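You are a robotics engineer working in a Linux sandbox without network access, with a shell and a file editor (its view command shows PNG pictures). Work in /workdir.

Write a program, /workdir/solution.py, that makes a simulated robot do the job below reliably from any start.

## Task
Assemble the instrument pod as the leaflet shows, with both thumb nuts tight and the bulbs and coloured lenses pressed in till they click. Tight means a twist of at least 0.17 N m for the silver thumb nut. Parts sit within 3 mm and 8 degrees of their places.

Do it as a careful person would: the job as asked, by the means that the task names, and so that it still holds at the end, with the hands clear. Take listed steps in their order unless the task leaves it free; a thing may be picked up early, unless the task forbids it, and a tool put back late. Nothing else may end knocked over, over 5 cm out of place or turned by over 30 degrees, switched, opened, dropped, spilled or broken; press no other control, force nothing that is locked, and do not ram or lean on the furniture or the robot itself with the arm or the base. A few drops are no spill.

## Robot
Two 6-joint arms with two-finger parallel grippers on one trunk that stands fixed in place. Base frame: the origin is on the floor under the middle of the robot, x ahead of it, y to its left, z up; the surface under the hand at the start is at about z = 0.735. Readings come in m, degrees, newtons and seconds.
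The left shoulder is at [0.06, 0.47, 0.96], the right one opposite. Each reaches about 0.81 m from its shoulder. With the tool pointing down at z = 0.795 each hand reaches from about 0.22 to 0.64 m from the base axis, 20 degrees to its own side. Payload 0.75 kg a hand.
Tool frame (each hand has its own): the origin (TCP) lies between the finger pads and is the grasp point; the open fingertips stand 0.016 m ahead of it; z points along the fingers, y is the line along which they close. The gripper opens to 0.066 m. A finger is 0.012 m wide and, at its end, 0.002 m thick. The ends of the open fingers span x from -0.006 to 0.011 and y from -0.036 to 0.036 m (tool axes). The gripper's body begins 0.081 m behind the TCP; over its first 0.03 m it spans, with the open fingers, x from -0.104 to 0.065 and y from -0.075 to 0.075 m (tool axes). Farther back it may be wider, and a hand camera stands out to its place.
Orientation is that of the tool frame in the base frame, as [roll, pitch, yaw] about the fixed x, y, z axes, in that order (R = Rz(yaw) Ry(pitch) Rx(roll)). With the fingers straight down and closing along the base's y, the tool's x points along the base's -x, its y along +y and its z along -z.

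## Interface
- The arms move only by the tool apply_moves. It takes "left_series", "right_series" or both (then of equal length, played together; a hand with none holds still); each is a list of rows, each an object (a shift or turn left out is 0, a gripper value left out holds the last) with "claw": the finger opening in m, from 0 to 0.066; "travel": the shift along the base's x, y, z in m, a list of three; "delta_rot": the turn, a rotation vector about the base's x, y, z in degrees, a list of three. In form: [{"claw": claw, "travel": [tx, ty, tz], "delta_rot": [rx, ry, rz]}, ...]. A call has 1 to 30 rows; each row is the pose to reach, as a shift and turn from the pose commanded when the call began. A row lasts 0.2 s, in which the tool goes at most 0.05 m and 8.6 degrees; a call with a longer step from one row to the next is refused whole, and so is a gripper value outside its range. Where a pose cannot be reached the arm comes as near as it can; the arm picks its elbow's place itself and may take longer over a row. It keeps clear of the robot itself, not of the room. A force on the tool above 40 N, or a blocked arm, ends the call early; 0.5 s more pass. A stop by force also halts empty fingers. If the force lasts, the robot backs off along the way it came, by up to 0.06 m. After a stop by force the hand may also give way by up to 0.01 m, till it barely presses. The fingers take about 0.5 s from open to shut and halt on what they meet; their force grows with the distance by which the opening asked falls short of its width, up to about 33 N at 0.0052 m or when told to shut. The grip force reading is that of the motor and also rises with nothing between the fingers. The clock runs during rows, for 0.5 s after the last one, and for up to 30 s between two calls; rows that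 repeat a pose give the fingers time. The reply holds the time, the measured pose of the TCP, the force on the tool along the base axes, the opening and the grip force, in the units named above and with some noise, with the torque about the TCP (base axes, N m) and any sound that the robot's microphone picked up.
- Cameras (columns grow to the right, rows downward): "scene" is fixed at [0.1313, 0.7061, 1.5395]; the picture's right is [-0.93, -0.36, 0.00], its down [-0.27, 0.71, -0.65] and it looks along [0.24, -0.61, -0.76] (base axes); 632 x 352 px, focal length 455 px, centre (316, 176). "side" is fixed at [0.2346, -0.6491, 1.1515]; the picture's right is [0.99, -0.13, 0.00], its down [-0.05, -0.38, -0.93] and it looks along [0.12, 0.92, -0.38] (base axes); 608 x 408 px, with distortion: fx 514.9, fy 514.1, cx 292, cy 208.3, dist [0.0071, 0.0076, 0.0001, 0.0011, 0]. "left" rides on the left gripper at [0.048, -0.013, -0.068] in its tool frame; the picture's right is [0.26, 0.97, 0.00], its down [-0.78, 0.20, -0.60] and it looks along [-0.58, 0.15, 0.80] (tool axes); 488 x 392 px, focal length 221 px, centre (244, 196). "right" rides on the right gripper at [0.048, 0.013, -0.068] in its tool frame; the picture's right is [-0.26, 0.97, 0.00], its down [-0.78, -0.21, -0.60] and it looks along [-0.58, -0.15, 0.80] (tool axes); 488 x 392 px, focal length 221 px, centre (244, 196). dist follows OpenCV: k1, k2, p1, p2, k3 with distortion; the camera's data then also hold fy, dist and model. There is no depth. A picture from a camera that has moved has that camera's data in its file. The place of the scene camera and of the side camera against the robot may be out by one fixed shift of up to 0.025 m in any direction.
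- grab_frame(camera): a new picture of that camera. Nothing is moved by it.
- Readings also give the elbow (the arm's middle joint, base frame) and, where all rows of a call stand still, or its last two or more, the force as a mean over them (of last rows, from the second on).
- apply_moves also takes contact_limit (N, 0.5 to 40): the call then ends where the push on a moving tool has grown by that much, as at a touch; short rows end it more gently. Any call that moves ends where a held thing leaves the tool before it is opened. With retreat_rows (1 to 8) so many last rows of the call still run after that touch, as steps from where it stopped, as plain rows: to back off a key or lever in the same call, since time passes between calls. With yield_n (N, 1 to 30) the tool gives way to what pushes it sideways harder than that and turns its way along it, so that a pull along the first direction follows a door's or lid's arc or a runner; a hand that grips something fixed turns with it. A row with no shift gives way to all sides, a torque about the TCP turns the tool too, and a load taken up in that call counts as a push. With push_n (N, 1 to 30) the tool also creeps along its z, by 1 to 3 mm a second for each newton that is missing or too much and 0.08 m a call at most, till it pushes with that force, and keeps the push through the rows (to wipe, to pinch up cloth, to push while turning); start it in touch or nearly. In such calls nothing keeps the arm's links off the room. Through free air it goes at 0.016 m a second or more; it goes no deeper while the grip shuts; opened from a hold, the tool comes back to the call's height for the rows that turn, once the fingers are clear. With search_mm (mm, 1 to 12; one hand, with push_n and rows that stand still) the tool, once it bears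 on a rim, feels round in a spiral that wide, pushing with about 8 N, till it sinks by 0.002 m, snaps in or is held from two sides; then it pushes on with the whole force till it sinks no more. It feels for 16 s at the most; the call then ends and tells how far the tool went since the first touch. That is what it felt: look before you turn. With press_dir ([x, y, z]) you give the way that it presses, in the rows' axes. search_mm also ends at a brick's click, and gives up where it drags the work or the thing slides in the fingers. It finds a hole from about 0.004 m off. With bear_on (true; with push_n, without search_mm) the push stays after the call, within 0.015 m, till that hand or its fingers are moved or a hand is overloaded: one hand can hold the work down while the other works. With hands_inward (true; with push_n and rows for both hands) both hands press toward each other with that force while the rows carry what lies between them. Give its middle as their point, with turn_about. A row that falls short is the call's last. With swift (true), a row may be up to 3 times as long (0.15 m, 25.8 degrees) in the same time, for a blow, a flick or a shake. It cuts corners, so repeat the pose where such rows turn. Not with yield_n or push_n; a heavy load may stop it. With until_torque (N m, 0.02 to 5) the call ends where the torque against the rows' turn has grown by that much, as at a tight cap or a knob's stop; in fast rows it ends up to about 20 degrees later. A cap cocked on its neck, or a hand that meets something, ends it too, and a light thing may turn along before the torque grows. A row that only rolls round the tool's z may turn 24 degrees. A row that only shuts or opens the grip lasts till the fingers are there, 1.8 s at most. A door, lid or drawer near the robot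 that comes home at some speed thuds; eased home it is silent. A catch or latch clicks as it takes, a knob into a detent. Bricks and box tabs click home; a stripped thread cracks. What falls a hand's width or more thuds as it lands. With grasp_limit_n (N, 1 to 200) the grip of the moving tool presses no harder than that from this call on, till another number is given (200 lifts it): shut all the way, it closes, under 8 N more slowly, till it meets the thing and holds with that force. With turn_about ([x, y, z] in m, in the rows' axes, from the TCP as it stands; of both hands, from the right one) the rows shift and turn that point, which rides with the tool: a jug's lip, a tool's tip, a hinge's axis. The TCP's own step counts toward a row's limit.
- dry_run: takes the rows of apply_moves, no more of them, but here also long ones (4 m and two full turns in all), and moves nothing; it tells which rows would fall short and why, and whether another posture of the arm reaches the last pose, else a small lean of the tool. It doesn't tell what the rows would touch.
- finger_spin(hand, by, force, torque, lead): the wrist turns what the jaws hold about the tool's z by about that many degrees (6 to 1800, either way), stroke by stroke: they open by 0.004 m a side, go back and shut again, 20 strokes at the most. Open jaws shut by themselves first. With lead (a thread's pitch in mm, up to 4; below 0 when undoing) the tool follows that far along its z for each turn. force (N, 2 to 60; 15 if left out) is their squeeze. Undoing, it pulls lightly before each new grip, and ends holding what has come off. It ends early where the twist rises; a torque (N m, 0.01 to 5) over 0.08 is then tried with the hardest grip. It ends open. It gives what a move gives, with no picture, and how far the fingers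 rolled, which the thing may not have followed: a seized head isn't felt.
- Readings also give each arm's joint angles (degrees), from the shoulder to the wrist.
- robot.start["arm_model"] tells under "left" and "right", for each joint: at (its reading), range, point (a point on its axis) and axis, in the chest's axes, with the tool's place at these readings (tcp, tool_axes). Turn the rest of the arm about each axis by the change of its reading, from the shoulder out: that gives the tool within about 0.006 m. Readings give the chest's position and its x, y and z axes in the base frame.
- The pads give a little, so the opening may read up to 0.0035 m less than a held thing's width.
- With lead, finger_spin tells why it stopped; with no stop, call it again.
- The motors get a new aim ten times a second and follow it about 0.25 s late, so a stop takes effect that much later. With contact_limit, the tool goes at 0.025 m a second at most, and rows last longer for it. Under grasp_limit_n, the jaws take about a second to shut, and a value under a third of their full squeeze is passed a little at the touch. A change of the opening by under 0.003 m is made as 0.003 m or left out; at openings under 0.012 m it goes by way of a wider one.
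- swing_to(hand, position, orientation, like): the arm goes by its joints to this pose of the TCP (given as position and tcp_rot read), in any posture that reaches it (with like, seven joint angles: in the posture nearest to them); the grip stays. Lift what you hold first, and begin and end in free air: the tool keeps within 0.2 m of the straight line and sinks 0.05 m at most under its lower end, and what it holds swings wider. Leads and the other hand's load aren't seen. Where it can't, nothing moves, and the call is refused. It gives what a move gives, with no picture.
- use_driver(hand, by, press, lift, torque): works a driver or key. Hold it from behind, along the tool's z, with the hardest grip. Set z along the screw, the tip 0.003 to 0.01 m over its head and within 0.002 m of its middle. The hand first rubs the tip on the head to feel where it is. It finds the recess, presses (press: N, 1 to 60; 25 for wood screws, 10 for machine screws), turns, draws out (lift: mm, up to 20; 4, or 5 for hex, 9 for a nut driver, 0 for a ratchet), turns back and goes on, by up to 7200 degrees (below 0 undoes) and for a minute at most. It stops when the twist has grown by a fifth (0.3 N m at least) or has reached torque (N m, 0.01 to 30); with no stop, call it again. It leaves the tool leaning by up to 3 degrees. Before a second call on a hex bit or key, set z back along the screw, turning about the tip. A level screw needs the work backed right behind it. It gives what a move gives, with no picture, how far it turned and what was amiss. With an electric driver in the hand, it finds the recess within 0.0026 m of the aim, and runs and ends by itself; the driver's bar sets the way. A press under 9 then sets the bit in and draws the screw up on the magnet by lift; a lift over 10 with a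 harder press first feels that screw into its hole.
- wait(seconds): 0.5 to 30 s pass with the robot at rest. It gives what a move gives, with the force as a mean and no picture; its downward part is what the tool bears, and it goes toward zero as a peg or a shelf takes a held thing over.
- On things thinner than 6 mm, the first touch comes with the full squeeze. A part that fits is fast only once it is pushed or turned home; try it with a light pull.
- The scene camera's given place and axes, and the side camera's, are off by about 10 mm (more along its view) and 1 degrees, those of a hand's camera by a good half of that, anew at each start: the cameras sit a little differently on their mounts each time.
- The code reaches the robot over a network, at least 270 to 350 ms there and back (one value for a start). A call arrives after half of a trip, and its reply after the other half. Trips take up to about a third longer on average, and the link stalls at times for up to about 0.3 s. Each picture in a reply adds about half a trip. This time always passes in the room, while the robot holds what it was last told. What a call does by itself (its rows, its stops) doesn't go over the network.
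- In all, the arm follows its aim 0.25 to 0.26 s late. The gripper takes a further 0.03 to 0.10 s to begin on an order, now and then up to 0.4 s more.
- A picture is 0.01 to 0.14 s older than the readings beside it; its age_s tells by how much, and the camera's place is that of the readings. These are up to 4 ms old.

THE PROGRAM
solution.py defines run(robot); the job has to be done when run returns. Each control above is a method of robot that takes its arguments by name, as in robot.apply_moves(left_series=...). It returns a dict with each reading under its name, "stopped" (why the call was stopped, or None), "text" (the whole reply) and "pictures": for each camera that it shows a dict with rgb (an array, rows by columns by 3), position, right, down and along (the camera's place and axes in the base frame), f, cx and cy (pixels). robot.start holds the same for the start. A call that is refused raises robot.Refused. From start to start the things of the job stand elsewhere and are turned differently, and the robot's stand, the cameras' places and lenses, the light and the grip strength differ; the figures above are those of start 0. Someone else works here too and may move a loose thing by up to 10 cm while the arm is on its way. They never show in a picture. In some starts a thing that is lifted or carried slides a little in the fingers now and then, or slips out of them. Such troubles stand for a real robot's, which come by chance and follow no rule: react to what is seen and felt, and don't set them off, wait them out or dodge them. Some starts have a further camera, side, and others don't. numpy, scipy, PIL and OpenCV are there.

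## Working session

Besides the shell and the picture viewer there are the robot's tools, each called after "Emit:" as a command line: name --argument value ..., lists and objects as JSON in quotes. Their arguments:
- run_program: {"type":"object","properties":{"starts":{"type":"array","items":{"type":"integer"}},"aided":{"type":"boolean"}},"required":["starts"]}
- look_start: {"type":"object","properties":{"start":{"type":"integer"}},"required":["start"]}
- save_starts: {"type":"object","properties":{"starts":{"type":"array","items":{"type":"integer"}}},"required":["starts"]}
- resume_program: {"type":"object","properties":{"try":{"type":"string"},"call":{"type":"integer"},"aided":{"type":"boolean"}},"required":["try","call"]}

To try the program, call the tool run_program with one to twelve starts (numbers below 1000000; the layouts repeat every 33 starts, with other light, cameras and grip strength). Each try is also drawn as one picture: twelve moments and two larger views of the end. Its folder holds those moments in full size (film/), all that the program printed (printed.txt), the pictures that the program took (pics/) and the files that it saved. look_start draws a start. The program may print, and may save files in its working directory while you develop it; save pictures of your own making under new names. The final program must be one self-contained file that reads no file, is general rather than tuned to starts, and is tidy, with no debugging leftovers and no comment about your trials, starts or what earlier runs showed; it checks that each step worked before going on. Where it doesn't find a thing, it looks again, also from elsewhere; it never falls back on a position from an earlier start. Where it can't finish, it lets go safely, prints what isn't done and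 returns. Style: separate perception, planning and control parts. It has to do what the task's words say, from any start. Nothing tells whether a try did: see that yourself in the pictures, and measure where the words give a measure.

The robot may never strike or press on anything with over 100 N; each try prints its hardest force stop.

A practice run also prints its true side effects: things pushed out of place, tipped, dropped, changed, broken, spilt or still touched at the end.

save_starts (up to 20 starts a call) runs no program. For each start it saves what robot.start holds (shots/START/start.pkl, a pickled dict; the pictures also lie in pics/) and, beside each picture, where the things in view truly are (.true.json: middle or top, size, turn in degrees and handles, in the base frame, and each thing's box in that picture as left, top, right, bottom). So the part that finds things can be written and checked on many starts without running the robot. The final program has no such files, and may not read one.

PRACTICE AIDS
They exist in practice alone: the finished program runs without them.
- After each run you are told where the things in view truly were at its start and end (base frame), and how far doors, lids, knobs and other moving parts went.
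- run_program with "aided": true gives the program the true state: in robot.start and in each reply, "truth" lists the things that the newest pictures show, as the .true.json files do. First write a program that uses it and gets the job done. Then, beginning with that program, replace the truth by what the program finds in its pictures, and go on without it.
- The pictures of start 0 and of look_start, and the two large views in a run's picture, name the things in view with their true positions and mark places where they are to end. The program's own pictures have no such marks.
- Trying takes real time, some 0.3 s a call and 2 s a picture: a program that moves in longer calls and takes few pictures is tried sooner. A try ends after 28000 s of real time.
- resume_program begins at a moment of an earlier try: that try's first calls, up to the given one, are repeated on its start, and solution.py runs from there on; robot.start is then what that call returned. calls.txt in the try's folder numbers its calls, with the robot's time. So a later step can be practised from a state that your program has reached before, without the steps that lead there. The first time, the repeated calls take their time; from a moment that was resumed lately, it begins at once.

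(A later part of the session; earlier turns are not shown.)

```bash
cd /workdir && ls && wc -l src/*.py
```

```text
D.pkl
D2.pkl
M.pkl
M2.pkl
RUNS.pkl
S.pkl
__pycache__
a.py
an1.py
an2.py
an3.py
an4.py
an5.py
b.py
ba.py
ba2.py
build.py
core.py
devkit.py
dv.py
ed.py
fing.py
fing2.py
lib0.py
lint.py
m1.py
m10.py
m11.py
m12.py
m13.py
m14.py
m15.py
m16.py
m2.py
m3.py
m4.py
m5.py
m5a.txt
m5b.txt
m6.py
m7.py
m8.py
m9.py
mon.sh
mont.py
pics
runs
shots
solution.py
src
src_017
src_020
src_021
start0
sv.py
t1.py
t2.py
truth.py
v
vis0.py
x1.py
x2.py
x3.py
x4.py
x5.py
x6.py
x7.py
x8.py
   192 src/a_geometry.py
   172 src/b_edges.py
   106 src/c_shapes.py
   262 src/d_calibration.py
   512 src/e_parts.py
   512 src/f_planning.py
   266 src/g_control.py
   552 src/h_task.py
  2574 total
```

```bash
cd /workdir && cat src/h_task.py
```

```text
# ======================================================================================
# The job: getting to know the arms and the table
# ======================================================================================

FIRST_LOOKS = ((-0.12, 0.16, 0.33, 0, -10), (0.03, 0.16, 0.33, 0, 0), (0.16, 0.16, 0.33, 0, 15))
SURVEY = ((0.15, 0.27, 0.25, 0, 20), (0.03, 0.15, 0.22, -60, 20), (-0.04, 0.3, 0.22, -95, 0), (0, 0.08, 0.2, -150, -40),
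          (-0.1, 0.02, 0.25, -20, 10), (-0.08, 0.22, 0.22, 0, 20), (0.12, 0.1, 0.24, 0, 35), (0.03, 0.15, 0.22, 60, 20),
          (0.06, 0.33, 0.22, 95, 0), (0, 0.08, 0.2, 150, -40))
INSPECTION = ((((0, 0), (55, 20)), 2, 0.72), (((-55, 20),), 2, 0.62), (((110, 20), (-110, 20)), 1, 0.5))
POD_IN_VIEW = 60
STOCK = {FASCIA: 1, GAUGES[0]: 1, GAUGES[1]: 1, BULB: 3, NUT: 2, **{kind: 1 for kind in LENSES.values()}}


def tour(arm, looks, swerve=0):
    """Pictures of the arm's half of the table, each with the joint readings."""
    for x, y, distance, yaw, tilt in looks:
        view = arm.look_at([x, y * SIDE[arm.hand], 0], distance, yaw + swerve, tilt)
        if view:
            yield view, arm.q


def calibrate(arm, swerve):
    """Learns the arm's and its camera's errors from pictures of the board, and returns those pictures."""
    calibration = arm.calibration = Calibration(arm.hand, arm.calibration.nominal_mount, arm.calibration.rough_base)
    shots = list(tour(arm, FIRST_LOOKS, swerve))

    def posed():
        return [View(v.rgb, v.focal, v.centre, calibration.tool(q) @ calibration.mount(), v.hidden) for v, q in shots]

    def learn(k, pod, doubt=MM):
        reaches = (20, 14, 10, 7, 5, 3, 2, 2) if len(calibration.sightings) < 7 else (7, 5, 3, 2, 2)
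        fit, pod = fit_camera(posed()[k], pod, doubt, reaches)
        if fit.share > 0.6:
            calibration.add(shots[k][1], fit)
        return pod

    first = shots[0][0]
    fingers = View(np.max([v.rgb for v, _ in shots], 0), first.focal, first.centre, calibration.mount())
    mount = fit_mount(fingers, arm.opening)
    calibration.add(None, mount)
    board = find_board(posed())
    if mount.share < 0.7 or board is None:
        raise Failed(f"the {arm.hand} camera did not make out the fingers and the board")
    calibration.rough_base = inv(board) @ calibration.rough_base
    pod = rough_pod(posed(), False)
    if np.linalg.norm(pod[:3, 3]) < 0.012 and abs(yaw_of(pod)) < 7 * DEG:
        pod = learn(0, np.eye(4))
    else:
        pod = learn(0, pod, 5 * MM)
    if len(calibration.sightings) < 2:
        raise Failed(f"the {arm.hand} camera's picture did not match the board")
    for k in range(1, len(shots)):
        learn(k, pod)
    for shot in tour(arm, SURVEY, swerve):
        shots.append(shot)
        learn(-1, pod)
    if (np.linalg.norm(calibration.errors(calibration.x), axis=1) < 8).sum() < 9:
        raise Failed(f"the {arm.hand} arm could not be calibrated")
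    if arm.look_at(carry(calibration.base(), (STAND_FRONT - 0.01, 0.15 * SIDE[arm.hand], STAND_TOP)), 0.2):
        calibration.stand_front = find_stand(arm.look(), calibration.base())
    views = posed()
    gain = (WOOD / wood_colour(views)).astype(np.float32)
    arm.white_balance = arm.white_balance * gain
    return [View(v.rgb * gain, v.focal, v.centre, v.pose, v.hidden) for v in views]


def persist(tries, action):
    """Calls action(attempt) until it works."""
    for attempt in range(tries):
        try:
            return action(attempt)
        except Failed as trouble:
            if attempt == tries - 1:
                raise
            print(f"Trying again: {trouble}")


class Bench:
    """Both arms and the scene: finds parts, picks them up and sets them down."""

    def __init__(self, robot):
        self.link = Link(robot)
        self.arms = [Arm(self.link, hand) for hand in SIDE]
        self.scene = Scene()
        self.misses = [[] for _ in SIDE]

    def use(self, arm):
        """Gets the other arm out of the way."""
        for other in self.arms:
            if other is not arm:
                other.park()
        return arm

    def nearest(self, point):
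        return min(self.arms, key=lambda arm: np.linalg.norm(arm.calibration.shoulder() - point))

    def survey(self):
        views = []
        for arm in self.arms:
            views += persist(4, lambda attempt: calibrate(self.use(arm), (0, 20, -20, 35)[attempt]))
        if not self.scene.see_pod(best_views(views, 0 * Z, 4)):
            self.find_pod(self.nearest(0 * Z))
        self.scene.take_stock(views, STOCK)

    def search(self, kind, around=None):
        """Looks for a missing part: first around a place, then over the whole table, and from other sides."""
        rounds = [[(self.nearest(around), around, yaw, 10) for yaw in (0, 60, -60)]] if around is not None else []
        for yaw, tilt in ((0, 10), (50, 20)):
            rounds.append([(arm, (x, y * SIDE[arm.hand], 0), yaw, tilt) for arm in self.arms
                           for x, y in ((-0.1, 0.07), (0.02, 0.05), (0.15, 0.1), (0.15, 0.3), (-0.08, 0.3))])
        for looks in rounds:
            views = [self.use(arm).look_at(target, 0.25, yaw, tilt) for arm, target, yaw, tilt in looks]
            views = [v for v in views if v]
            for inside_pod in (False, True) if views else ():
                self.scene.take_stock(views, {kind: STOCK[kind]}, inside_pod)
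                if sum(p.kind is kind for p in self.scene.parts) == STOCK[kind]:
                    return

    def find_pod(self, arm):
        """Looks for the pod from above when it is not where it was."""
        views = []
        for yaw, tilt in ((0, 10), (50, 20), (-50, 20)):
            views += filter(None, [self.use(arm).look_at(self.scene.pod[:3, 3], 0.27, yaw, tilt)])
            if views and self.scene.see_pod(views, self.scene.guess_pod(views)):
                return
        raise Failed("the pod was not found")

    def watch_pod(self, arm):
        """Updates the held part's pose and, as far as the hand's camera sees it past that part, the pod's."""
        view = arm.look()
        self.check_hold(arm, view)
        if arm.held.kind is FASCIA:
            if not self.scene.dials_in_place(view):
                raise Failed("the pod has moved")
        elif self.scene.shows_pod(view) >= POD_IN_VIEW and not self.scene.see_pod([view]):
            arm.rise()
            self.find_pod(arm)

    def sight_pod(self, arm, tool):
        """Measures the pod from where the hand will be when it holds the fascia, which hides the pod."""
        arm.hover(tool)
        if not self.scene.see_pod([arm.look()]):
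            self.find_pod(arm)
            raise Failed("the pod has moved")

    def lose(self, part):
        """Forgets where a part was and looks for it."""
        self.scene.parts.remove(part)
        self.search(part.kind, part.middle * (1, 1, 0))

    def inspect(self, arm, part):
        """Takes a close look at a loose part from two sides or more and updates its pose. Returns the pictures."""
        kind, views, floor = part.kind, [], self.scene.floor_for(part)
        distance = 0.15 + 1.2 * min(kind.radius, 0.06)
        for looks, least_views, enough in INSPECTION:
            views += filter(None, [self.use(arm).look_at(part.middle, distance, *look) for look in looks])
            if len(views) < least_views:
                continue
            best = find_again(views, part, floor)
            if best.score > enough:
                part.pose, part.steady = best.pose, best.steady
                return views
            if best.score < 0.15:
                break
        self.lose(part)
        raise Failed(f"the {kind.name} was not where it had been")

    def plan(self, part, seat, bias=(0, 0), held=None):
        return plan_transfer([arm.calibration for arm in self.arms], part, self.scene.pod @ seat,
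                             obstacles_for(self.scene, part), self.misses, bias, held)

    @contextmanager
    def trying(self, transfer, tool):
        """Notes the tool's pose as one to avoid if what is done there fails."""
        self.misses[transfer.hand].append(tool)
        yield
        self.misses[transfer.hand].pop()

    def prepare(self, part, seat):
        """Has the part inspected by the arm that is to pick it up. Returns the plan and the pictures."""
        try:
            hand = self.plan(part, seat).hand
        except Failed:
            hand = self.arms.index(self.nearest(part.middle))
        for loyalty in (0.7, 10):
            views = self.inspect(self.arms[hand], part)
            transfer = self.plan(part, seat, loyalty * (np.arange(2) != hand))
            if transfer.hand == hand:
                return transfer, views
            hand = transfer.hand
        raise Failed(f"neither hand can take the {part.kind.name}")

    def pick(self, part, transfer, views):
        arm, kind, grip = self.arms[transfer.hand], part.kind, transfer.grip
        arm.hover(transfer.start @ grip.approach)
        arm.line(shift((0.012 + 0.5 * kind.height) * Z) @ transfer.start @ grip.approach)
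        view = arm.look()
        if kind.fit([view], transfer.start, resting_prior(part.steady), (6, 4, 3, 2, 2)).share < 0.4:
            raise Failed(f"the {kind.name} has moved")
        part.pose = kind.fit([*views, view], transfer.start, resting_prior(part.steady)).pose
        arm.settle(part.pose @ grip.approach, 1.3 * MM, 0.005)
        arm.grip(0)
        if not arm.grips(grip.width):
            arm.grip(transfer.opening)
            raise Failed(f"the fingers did not shut on the {kind.name} as they should")
        pose = inv(arm.pose) @ part.pose @ grip.approach @ inv(grip.tool)
        arm.held = Part(kind, shift((inv(grip.tool) - pose)[1, 3] * Y) @ pose)
        arm.grasp = Grasp(arm.pose, transfer.opening, grip.width, arm.held.pose)
        arm.rise()
        self.check_hold(arm, arm.look())

    def check_hold(self, arm, view):
        """Makes sure that the part is between the fingers, and updates its pose there."""
        if not arm.holds():
            raise Failed(f"the {arm.held.kind.name} is no longer held")
        arm.held.pose = see_held(view, arm.calibration.mount(), arm.held, arm.grasp.pose, arm.opening).pose

    def let_go(self, arm, part, opening):
        part.pose = arm.pose @ arm.held.pose
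        arm.grip(opening)
        arm.held = None
        arm.rise()

    def set_down(self, arm, part, transfer):
        arm.hover(transfer.goal @ inv(arm.held.pose))
        self.check_hold(arm, arm.look())
        pose = transfer.goal @ inv(arm.held.pose)
        arm.line(shift(0.008 * Z) @ pose)
        arm.line(shift(-1.5 * MM * Z) @ pose, 0.003)
        self.let_go(arm, part, transfer.release)
        part.pose, part.steady = transfer.goal, True

    def bring(self, part, seat):
        """Brings a part over its seat, by way of the board if need be. Returns the arm that holds it and the plan."""
        for _ in range(5):
            transfer, views = self.prepare(part, seat)
            arm, planned = self.arms[transfer.hand], self.scene.pod
            arm.grip(transfer.opening)
            if transfer.final and part.kind is FASCIA:
                self.sight_pod(arm, transfer.goal @ transfer.grip.tool)
            with self.trying(transfer, transfer.start @ transfer.grip.approach):
                self.pick(part, transfer, views)
            for _ in range(3):
                if not transfer.final:
                    break
                with self.trying(transfer, transfer.goal @ transfer.grip.tool):
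                    arm.hover(transfer.goal @ inv(arm.held.pose))
                self.watch_pod(arm)
                if np.linalg.norm(gap(planned, self.scene.pod) * (1, 1, 1, 0.1, 0.1, 0.1)) < 0.008:
                    transfer.goal = inv(planned) @ transfer.goal
                    return arm, transfer
                bias = np.where(np.arange(2) == transfer.hand, 0, np.inf)
                transfer, planned = self.plan(part, seat, bias, transfer.grip), self.scene.pod
            if transfer.final:
                break
            with self.trying(transfer, transfer.goal @ transfer.grip.tool):
                self.set_down(arm, part, transfer)
        raise Failed(f"the {part.kind.name} could not be brought to the pod")

    def put_back(self, arm, part):
        """Sets the held part down where it was taken."""
        arm.rise()
        arm.hover(arm.grasp.tool)
        arm.line(shift(0.008 * Z) @ arm.grasp.tool)
        arm.line(arm.grasp.tool, 0.003)
        self.let_go(arm, part, arm.grasp.opening)

    def empty_hands(self, part):
        """Leaves both hands empty and in free air. A part that has slipped out is looked for."""
        for arm in self.arms:
            if arm.held:
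                arm.grip(0)
            if arm.holds():
                self.put_back(arm, part)
            elif arm.held:
                part.pose, arm.held = arm.pose @ arm.held.pose, None
                arm.rise()
                arm.grip(MAX_OPENING)
                self.lose(part)
            arm.rise()


# ======================================================================================
# The job: fitting the parts
# ======================================================================================

@dataclass
class Seat:
    """Where a part belongs in the pod's frame, and the heights above that (mm) at which it enters and is in."""
    kind: Kind
    place: tuple
    mouth: float
    inside: float
    clicks: bool = False

    @property
    def pose(self):
        return shift(np.array(self.place) * MM)


THREAD = 5.5
SEATS = [*(Seat(BULB, (x, y, 4.6), 6.5, 4.5, True) for x, y in SOCKETS),
         *(Seat(kind, (0, ring[0], POD_FLOOR), 8.5, 3) for kind, ring in zip(GAUGES, GAUGE_RINGS)),
         Seat(FASCIA, (0, 0, FASCIA_SEAT), 15.5, 2.5),
         *(Seat(NUT, (x, y, COVER + THREAD), STUD_TOP - COVER - THREAD, 4) for x, y in STUDS),
         *(Seat(LENSES[tint], (x, BAR[1], FASCIA_SEAT + BAR_TOP - 7), 7, 5.3, True)
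           for tint, (x, _) in COLLARS.items())]
NUDGES = np.array([(0, 0), (0, 0), (1, 0), (-1, 0), (0, 1), (0, -1), (1, 1), (-1, -1), (1, -1), (-1, 1)]) * 1.5 * MM
KEY_TURNS = np.array([0, 5, -5, 10, -10]) * DEG
BRACE_PUSH = 9
SNUG, TIGHT = 0.12, 0.22


class Assembly(Bench):
    """Fits the parts in the leaflet's order."""

    def height(self, arm, goal):
        """How far (mm) the held part is above its goal."""
        return ((arm.pose @ arm.held.pose)[2, 3] - goal[2, 3]) / MM

    def descend(self, arm, seat, goal, tool):
        """Lowers the held part stage by stage, pushing lightly on what stops it. Returns the height it gets to."""
        stages = np.linspace(seat.mouth - 3, 1.5 * seat.clicks, 1 + int(seat.mouth / 5))
        for stage in stages:
            pose = shift(stage * MM * Z) @ tool
            arm.line(pose, 0.002)
            if stage == stages[-1] or self.height(arm, goal) > stage + 1.5:
                arm.push(pose, 0, 3)
                if self.height(arm, goal) > stage + 1.8:
                    break
        return self.height(arm, goal)

    def enter(self, arm, seat, spun):
        """Lowers the held part into its seat, aiming anew until it goes in. Returns the tool's pose at the seat."""
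        misses = key_misses = 0
        while misses < len(NUDGES) and key_misses < len(KEY_TURNS):
            arm.line(shift((seat.mouth + 10) * MM * Z) @ self.scene.pod @ spun @ inv(arm.held.pose))
            self.watch_pod(arm)
            goal = shift([*NUDGES[misses], 0]) @ self.scene.pod_as_seen @ spun @ turn(2, KEY_TURNS[key_misses])
            tool = goal @ inv(arm.held.pose)
            if np.linalg.norm(gap(arm.pose, tool)[:2]) > 0.012:
                raise Failed("the pod has moved")
            arm.settle(shift((seat.mouth + 3.5) * MM * Z) @ tool, np.array([0.7, 0.7, 1.5]) * MM)
            height = self.descend(arm, seat, goal, tool)
            if height < seat.inside:
                return tool
            if seat.kind in GAUGES and height < 6.5:
                key_misses += 1
            else:
                misses += 1
        raise Failed(f"the {seat.kind.name} would not go into its place")

    def press(self, arm, tool, most):
        """Pushes harder and harder until the part clicks, or gives way without a click."""
        force, start = 3, None
        while force < most and not self.link.clicked and arm.push(tool, force, force + 3):
            force += 3
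            if force == 12:
                start = arm.pose[2, 3]
            if force > 12 and start - arm.pose[2, 3] > 2 * MM:
                break
        arm.ease(force, 4)

    def thumb(self, arm, part):
        """Presses on a bulb or a lens that stands in its hole with the shut fingers."""
        top = carry(self.scene.pod @ part.seat, (part.kind.height + 1.5 * MM) * Z)
        tool = plan_press(arm.calibration, top[None], np.zeros(1), arm.other_arm(), obstacles_for(self.scene, part))[1]
        if tool is None:
            raise Failed(f"the fingers cannot get on top of the {part.kind.name}")
        arm.grip(0)
        tool = self.approach(arm, tool)
        arm.settle(shift(3 * MM * Z) @ tool, 0.8 * MM)
        arm.line(tool, 0.002)
        self.press(arm, tool, 36)
        arm.rise()

    def approach(self, arm, tool):
        """Comes to just over a pose at the pod and looks again. Returns the pose, moved along with the pod."""
        planned = self.scene.pod
        arm.hover(tool)
        view = arm.look()
        if self.scene.shows_pod(view) >= POD_IN_VIEW and not self.scene.see_pod([view]):
            self.find_pod(arm)
        moved = self.scene.pod @ inv(planned) @ tool
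        if np.linalg.norm(gap(tool, moved)[:3]) > 0.008:
            raise Failed("the pod has moved")
        arm.line(shift(0.012 * Z) @ moved)
        return moved

    def place(self, arm, part, seat, transfer):
        self.link.clicked = False
        tool = self.enter(arm, seat, transfer.goal)
        if seat.clicks:
            self.press(arm, tool, 27)
        else:
            arm.ease(3, 1)
        self.let_go(arm, part, transfer.release)

    def sits(self, views, part):
        """Whether pictures show the pod with the part in its seat."""
        if not self.scene.see_pod(views):
            return False
        kind, seat = part.kind, self.scene.pod_as_seen @ part.seat
        if kind is FASCIA:
            return abs(seat[2, 3] - FASCIA_SEAT * MM) < 3 * MM and seat[2, 2] > np.cos(2 * DEG)
        if kind is BULB or kind in LENSES.values():
            return any(stands_at(view, kind, seat) for view in views)
        sighting = refine(views, kind, seat, False)
        error = abs(untwist(sighting.pose @ inv(seat), carry(seat, kind.middle)))
        return (sighting.score > 0.4 and error[:3].max() < 3 * MM
                and (kind is NUT or (error[3:5].max() < 5 * DEG and error[5] < 7 * DEG)))

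    def seen_in_seat(self, arm, part):
        """Looks at a fitted part from two sides, and from others if that does not show it in its seat."""
        for yaws in ((-30, 30), (-70, 0, 70)):
            views = [self.use(arm).look_at(part.middle, 0.19, yaw, 15) for yaw in yaws]
            views = [view for view in views if view]
            if views and not self.scene.see_pod(views):
                self.find_pod(arm)
            elif views and self.sits(views, part):
                return True
        return False

    def confirm(self, arm, part, seat):
        """Counts a part as fitted if it is seen in its seat and, where it should, has clicked; else looks for it."""
        part.seat = seat.pose
        for presses_left in (2, 1, 0):
            if not self.seen_in_seat(arm, part):
                break
            if self.link.clicked or not seat.clicks:
                return
            if presses_left:
                try:
                    self.thumb(arm, part)
                except Failed as trouble:
                    print(f"Trying again: {trouble}")
                    arm.rise()
        part.seat = None
        self.lose(part)
        raise Failed(f"the {part.kind.name} is not home in its place")

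    def fit(self, seat):
        if not self.scene.loose(seat.kind):
            self.search(seat.kind)
        if not self.scene.loose(seat.kind):
            raise Failed(f"no {seat.kind.name} was found")
        part = min(self.scene.loose(seat.kind),
                   key=lambda p: np.linalg.norm(p.middle - carry(self.scene.pod, seat.pose[:3, 3])))
        try:
            arm, transfer = self.bring(part, seat.pose)
            with self.trying(transfer, transfer.goal @ transfer.grip.tool):
                self.place(arm, part, seat, transfer)
        except Failed:
            persist(3, lambda _: self.empty_hands(part))
            raise
        self.confirm(arm, part, seat)
        return part

    def tighten(self, nut):
        """One hand turns a nut down its stud while the other keeps the pod from turning along."""
        home = shift([*nut.seat[:2, 3], COVER * MM])
        team = plan_teamwork([arm.calibration for arm in self.arms], self.scene.pod, (self.scene.pod @ home)[:3, 3],
                             obstacles_for(self.scene, nut))
        arm, helper = self.arms[team.hand], self.arms[1 - team.hand]
        self.use(arm).grip(TURNING_OPENING)
        helper.grip(0)
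        try:
            arm.hover(team.stroke(arm.calibration, (self.scene.pod @ home)[:3, 3])[0])
            brace = self.approach(helper, team.brace)
            helper.line(brace, 0.003)
            helper.push(brace, 0, BRACE_PUSH)
            self.approach(arm, team.stroke(arm.calibration, (self.scene.pod @ home)[:3, 3])[0])
            self.run_down(arm, team, (self.scene.pod @ home)[:3, 3], lambda: helper.push(brace, 0, BRACE_PUSH))
        finally:
            arm.grip(TURNING_OPENING)
            arm.rise()
            helper.rise()
        pilot, nut.seat = nut.seat, home
        if not self.seen_in_seat(arm, nut):
            nut.seat = pilot
            raise Failed("the thumb nut is not down on the fascia")

    def stroke(self, arm, poses, torque):
        """Grips a nut, turns it along the poses or until it resists with a torque, and comes back open.

        Says whether it resisted.
        """
        arm.settle(poses[0], 1.2 * MM)
        arm.grip(0)
        if not arm.grips(NUT_WIDTH):
            raise Failed("the fingers missed the thumb nut")
        if not arm.sweep(poses[1:], 2, until_torque=torque) and "torque" not in (self.link.reply["stopped"] or ""):
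            raise Failed("the fingers slipped off the thumb nut")
        resisted = bool(self.link.reply["stopped"])
        arm.grip(TURNING_OPENING)
        done = np.linalg.norm(poses[:, :3, :3] - arm.pose[:3, :3], axis=(1, 2)).argmin()
        arm.sweep(poses[np.linspace(done, 0, 2 + int(np.linalg.norm(gap(poses[done], poses[0])[3:]) / (8 * DEG)), dtype=int)])
        return resisted

    def run_down(self, arm, team, nut, brace):
        """Turns a nut fast until it is snug, and then slowly until it has twice resisted a tight twist.

        A stop also ends the other hand's push, which brace() renews.
        """
        fast = team.stroke(arm.calibration, nut, 2 + int(team.half / 4.2))
        slow = team.stroke(arm.calibration, nut, 24, 40)
        slow_strokes = tight = 0
        for _ in range(12 + int(1500 / team.half)):
            if not slow_strokes:
                resisted = self.stroke(arm, fast, SNUG)
                slow_strokes = 4 * resisted
            else:
                resisted = self.stroke(arm, slow, TIGHT)
                slow_strokes, tight = slow_strokes - (not resisted), tight + resisted
            if tight == 2:
                return
            if resisted:
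                brace()
        raise Failed("the thumb nut did not get tight")

    def build(self, to_do):
        """Works through a list of seats, and takes each off it when it is done."""
        self.survey()
        while to_do:
            self.misses = [[] for _ in SIDE]
            part = persist(7, lambda _: self.fit(to_do[0]))
            if part.kind is NUT:
                persist(5, lambda _: self.tighten(part))
            to_do.pop(0)

    def withdraw(self):
        """Lets go of whatever is still held, as low as the hand can safely get, and takes both hands away."""
        for arm in self.arms:
            try:
                if arm.held:
                    self.put_back(arm, Part(arm.held.kind, arm.held.pose))
                arm.rise()
                arm.park()
            except Failed as trouble:
                print(f"The {arm.hand} hand was not taken away: {trouble}")


def run(robot):
    job, to_do = Assembly(robot), list(SEATS)
    try:
        job.build(to_do)
        print("The instrument pod is assembled.")
    except Failed as trouble:
        print(f"Stopped because {trouble}. Not done: {', '.join(seat.kind.name for seat in to_do)}.")
    job.withdraw()
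```

```bash
cd /workdir && cat src/g_control.py && cat x8.py
```

```text
# ======================================================================================
# Control: the arms
# ======================================================================================

class Link:
    """The robot and its latest readings.

    It keeps the hands' commanded poses, which any stop makes unknown, and whether a part was heard to snap in and
    not to pop out again.
    """

    def __init__(self, robot):
        self.robot, self.reply = robot, robot.start
        self.aims = {}
        self.clicked = False

    def call(self, control, **arguments):
        try:
            self.reply = getattr(self.robot, control)(**arguments)
        except self.robot.Refused as refusal:
            raise Refused(f"{control} was refused: {refusal}") from None
        if self.reply["stopped"]:
            self.aims.clear()
        for sound in re.findall(r"\b(snap|pop)\b", " ".join(re.findall(r"heard:.*", self.reply["text"]))):
            self.clicked = sound == "snap"
        return self.reply


def camera_pose(picture):
    U, _, V = np.linalg.svd(np.array([picture["right"], picture["down"], picture["along"]]).T)
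    T = shift(picture["position"])
    T[:3, :3] = U @ V
    return T


def sag(hand, q):
    """How far the arm's weight draws each joint from its command."""
    L = weight_levers(hand, q)
    return np.array([0, 1.63 * L[0] + 1.76 * L[1], 2.0 * L[2], 3.5 * L[3], 1.95 * L[4], 0]) * DEG


def slack(hand, q):
    """How far a joint's command has to lead before the joint overcomes its friction."""
    return np.array([0.28, 0.1 + 1.365 * abs(weight_levers(hand, q)[1]), 0.42, 0.12, 0.11, 0.26]) * DEG


STIFFNESS = np.array([95, 240, 240, 50, 88, 20])
NO_LOAD = np.zeros((0, 3))


@dataclass
class Grasp:
    """How a held part was taken: the tool's pose, the opening before, its width and its pose in the tool frame."""
    tool: np.ndarray
    opening: float
    width: float
    pose: np.ndarray


class Arm:
    """One arm, moved in true world poses: makes up for its calibration errors, sag and friction."""
    ROW_SHIFT, ROW_TURN, ROWS = 0.047, 8.5 * DEG, 30

    def __init__(self, link, hand):
        self.link, self.hand = link, hand
        start = read_pose(link.reply, hand)
        self.calibration = Calibration(hand, inv(start) @ camera_pose(link.reply["pictures"][hand]), USUAL_BASE)
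        self.white_balance = np.ones(3)
        self.held = None
        self.grasp = None
        self.parked = False

    @property
    def q(self):
        return read_joints(self.link.reply, self.hand)

    @property
    def pose(self):
        return self.calibration.tool(self.q)

    @property
    def aim(self):
        return self.link.aims.get(self.hand)

    @property
    def bend(self):
        return 1 if self.calibration.wrist_bend(self.q) >= 0 else -1

    @property
    def opening(self):
        return self.link.reply[self.hand + "_gripper_width"]

    @property
    def load(self):
        """The corners of the held part in the tool frame."""
        return carry(self.held.pose, self.held.kind.corners) if self.held else NO_LOAD

    def grips(self, width):
        return -5 * MM < self.opening - width < 2.5 * MM

    def holds(self):
        return self.held is not None and self.grips(self.grasp.width)

    def look(self):
        picture = self.link.robot.grab_frame(camera=self.hand)["pictures"][self.hand]
        view = View((picture["rgb"] * self.white_balance).astype(np.float32), picture["f"],
                    np.array([picture["cx"], picture["cy"]]) - 0.5, self.calibration.mount())
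        view.hidden = hidden_by_hand(view, self.opening, self.held)
        view.pose = self.pose @ view.pose
        return view

    def holding(self, q, push=0.0):
        """The command that holds the joints at q while the fingertips bear their load and push down."""
        force = ((HANDLING[self.held.kind].weight if self.held else 0) - push) * Z
        true = q + self.calibration.offsets(q, self.calibration.x)
        tips = carry(forward(self.hand, true), FINGERTIPS - 2 * MM * Z)
        return q - sag(self.hand, q) + force @ jacobian(self.hand, true, tips)[:3] / STIFFNESS

    def jump(self, command):
        """Sends one joint command, which also makes the commanded pose known."""
        T, like = forward(self.hand, command), np.zeros(7)
        like[READ_INDEX] = command * READ_SIGN[self.hand] / DEG
        self.link.call("swing_to", hand=self.hand, position=T[:3, 3].tolist(), like=like.tolist(),
                       orientation=Rotation.from_matrix(T[:3, :3]).as_euler("xyz", degrees=True).tolist())
        if self.link.reply["stopped"]:
            raise Failed(f"the {self.hand} arm was stopped on its way: {self.link.reply['stopped']}")
        self.link.aims[self.hand] = T

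    def command(self, commands, **options):
        """Sends joint commands as rows, with further rows wherever a step would be too long."""
        if self.aim is None:
            self.jump(self.holding(self.q))
        poses = [self.aim]
        for T in forward(self.hand, np.array(commands)):
            step, last = gap(poses[-1], T), poses[-1]
            n = int(max(np.linalg.norm(step[:3]) / self.ROW_SHIFT, np.linalg.norm(step[3:]) / self.ROW_TURN)) + 1
            poses += [blend(last, T, (k + 1) / n) for k in range(n)]
        for batch in np.array_split(np.array(poses[1:]), (len(poses) - 2) // self.ROWS + 1):
            steps = [gap(self.aim, T) for T in batch]
            rows = [{"travel": s[:3].tolist(), "delta_rot": (s[3:] / DEG).tolist()} for s in steps]
            reply = self.link.call("apply_moves", **{self.hand + "_series": rows}, **options)
            if reply["stopped"] or "out of reach" in reply["text"]:
                self.link.aims.pop(self.hand, None)
                return False
            self.link.aims[self.hand] = batch[-1]
        return True

    def follow(self, path, push=0.0, **options):
        """Leads the joints along a path of readings, ahead of their friction, and lets them rest at its end."""
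        path = np.vstack([self.q, path])
        heading = np.zeros(6)
        commands = []
        for before, q in zip(path, path[1:]):
            heading = np.where(abs(q - before) > 0.004 * DEG, np.sign(q - before), heading)
            commands.append(self.holding(q, push) + heading * slack(self.hand, q))
        return self.command([*commands, commands[-1], self.holding(path[-1], push)], **options)

    def line(self, goal, step=0.012):
        """Moves the tool along a straight line, with a slow end."""
        start = self.pose
        way = gap(start, goal)
        rows = int(max(np.linalg.norm(way[:3]) / step, np.linalg.norm(way[3:]) / (5 * DEG))) + 1
        share = np.r_[np.linspace(0, 1 - 0.25 / rows, rows + 1)[1:], 1]
        path = self.calibration.joints(np.array([blend(start, goal, t) for t in share]), self.bend)
        if np.isnan(path).any():
            raise Failed(f"the {self.hand} arm cannot reach that far")
        if not self.follow(path):
            raise Failed(f"the {self.hand} arm fell short: {self.link.reply['stopped'] or 'out of reach'}")

    def glide(self, q):
        """Goes straight in joint space by rows."""
        if not self.follow(np.linspace(self.q, q, 4 + int(abs(q - self.q).max() / (4 * DEG)))[1:]):
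            raise Failed(f"the {self.hand} arm was stopped on its way")

    def swing(self, *stops):
        """Goes through free air, straight in joint space from stop to stop.

        With a load the robot refuses some swings, and all that take the wrist through straight; rows do those.
        """
        self.parked = False
        for stop in stops:
            start = self.q
            if self.held and start[4] * stop[4] < 0:
                self.glide(stop)
                continue
            for q in np.linspace(start, stop, 2 + int(abs(stop - start).max() / (100 * DEG)))[1:]:
                try:
                    self.jump(self.holding(q) + np.sign(stop - start) * slack(self.hand, q))
                except Refused:
                    self.glide(q)

    def other_arm(self):
        other = next(hand for hand in SIDE if hand != self.hand)
        return arm_balls(other, read_joints(self.link.reply, other))

    def route(self, q):
        return route(self.calibration, self.q, q, self.opening, self.load, self.other_arm())

    def travel(self, q):
        stops = self.route(q)
        if stops is None:
            raise Failed(f"the {self.hand} arm has no free way")
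        self.swing(*stops)

    def hover(self, pose):
        """Travels to the safe height over a pose, in the posture that suits that pose."""
        q, _ = postures(self.calibration, pose[None], min(self.opening, 0.02), APPROACH)
        bend = 1 if self.calibration.wrist_bend(q[0]) >= 0 else -1
        q = self.calibration.joints(overhead(pose, self.opening, self.load), bend)
        if np.isnan(q).any():
            raise Failed(f"the {self.hand} arm cannot reach that far")
        self.travel(q)

    def rise(self):
        """Lifts the hand straight up to the safe height."""
        if lowest(self.pose, self.opening, self.load) < SAFE_HEIGHT - 3 * MM:
            self.line(shift(3 * MM * Z) @ overhead(self.pose, self.opening, self.load))

    def park(self):
        if not self.parked:
            self.travel(inverse(self.hand, tool_pose([0.3, 0.44 * SIDE[self.hand], 1.05], 0, 0)))
            self.parked = True

    def look_at(self, target, distance, yaw=0, tilt=0):
        """A picture of a place from about the given direction (degrees), or None if the arm can't get there."""
        for q in viewpoints(self.calibration, self.q, np.asarray(target, float), distance, yaw * DEG, tilt * DEG,
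                            self.opening, self.load):
            stops = self.route(q)
            if stops:
                self.swing(*stops)
                view = self.look()
                view.hidden |= self.calibration.past_stand(view.eye, view.pixel_points()) < 3 * MM
                return view
        return None

    def settle(self, goal, within, step=0.004, tries=3):
        """Goes to a pose, and corrects while the tool is farther off than within along the world's axes."""
        for _ in range(tries):
            self.line(goal, step)
            if np.all(abs(gap(goal, self.pose)[:3]) < within):
                break

    def push(self, pose, start, end):
        """Holds the tool to a pose while its downward push goes from one force to another."""
        q = self.calibration.joints(pose, self.bend)
        forces = np.linspace(start, end, 2 + int(abs(end - start) / 2.5))[1:]
        return self.command([self.holding(q, force) for force in (*forces, end)])

    def ease(self, force, rest):
        """Takes a push down to a lighter one."""
        for less in (force / 2.5, rest):
            if rest <= less < force:
                self.push(self.pose, force, less)
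                force = less

    def sweep(self, poses, push=0.0, **options):
        """Moves the tool through poses. Says whether it got to the last one."""
        path = self.calibration.joints(poses, self.bend)
        if np.isnan(path).any():
            raise Failed(f"the {self.hand} arm cannot reach that far")
        return self.follow(path, push, **options)

    def grip(self, opening):
        self.link.call("apply_moves", **{self.hand + "_series": [{"claw": float(opening)}]})
def measured(job,arm,team,nut,tag,span=20,n=5):
    v=arm.look();before=job.scene.pod
    if job.scene.see_pod([v]): nut=carry(job.scene.pod@inv(before),nut)
    poses=team.stroke(arm.calibration,nut,n+1,span);arm.settle(poses[0],1.2*MM);arm.grip(0)
    def rd(cmd=None):
        R=arm.link.reply;h=arm.hand;t=np.array(R[h+'_ft_torque']);F=np.array(R[h+'_ft_force']);T=arm.pose
        return '%.1f:%.2f/%.2f%s'%(wrap(yaw_of(T)-yaw_of(poses[0]))/-DEG,t[2],-t@read_pose(R,h)[:3,2],'' if arm.opening>.0225 else 'w%.0f'%(arm.opening/MM))
    def ny():
        arm.look();spy=ST['spy'];pod=spy.find('pod back')[0];ns=spy.find('nut',True)
        return '(%.0f)'%(wrap(min(ns,key=lambda n:np.linalg.norm(n[0]-arm.pose[:3,3]))[1]-pod[1])/DEG) if ns else '(?)'
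    out=[rd()+ny()];path=arm.calibration.joints(poses,arm.bend)
    for a,b in zip(path,path[1:]):
        hd=np.where(abs(b-a)>.004*DEG,np.sign(b-a),0)
        ok=arm.command([arm.holding(q,2)+hd*slack(arm.hand,q) for q in((a+b)/2,b)]);out.append(rd()+ny())
        if not ok: break
    arm.link.call('wait',seconds=1.5);out.append('wait '+rd());arm.grip(TURNING_OPENING)
    pod=ST['spy'].find('pod back')[0];log('  M',tag,*out,'pod %.0f'%(pod[1]/DEG+90));arm.sweep(poses[::-1]);return nut,ok
def run_down(job,arm,team,nut,brace):
    n=int(np.ceil(2110/(2*team.half)));span=2110/n;fast=team.stroke(arm.calibration,nut,2+int(span/8.4),span)
    for k in range(n):
        if job.stroke(arm,fast,SNUG): brace();break
    for k in range(11):
        nut,ok=measured(job,arm,team,nut,k)
        if not ok: brace()
Assembly.run_down=run_down
```

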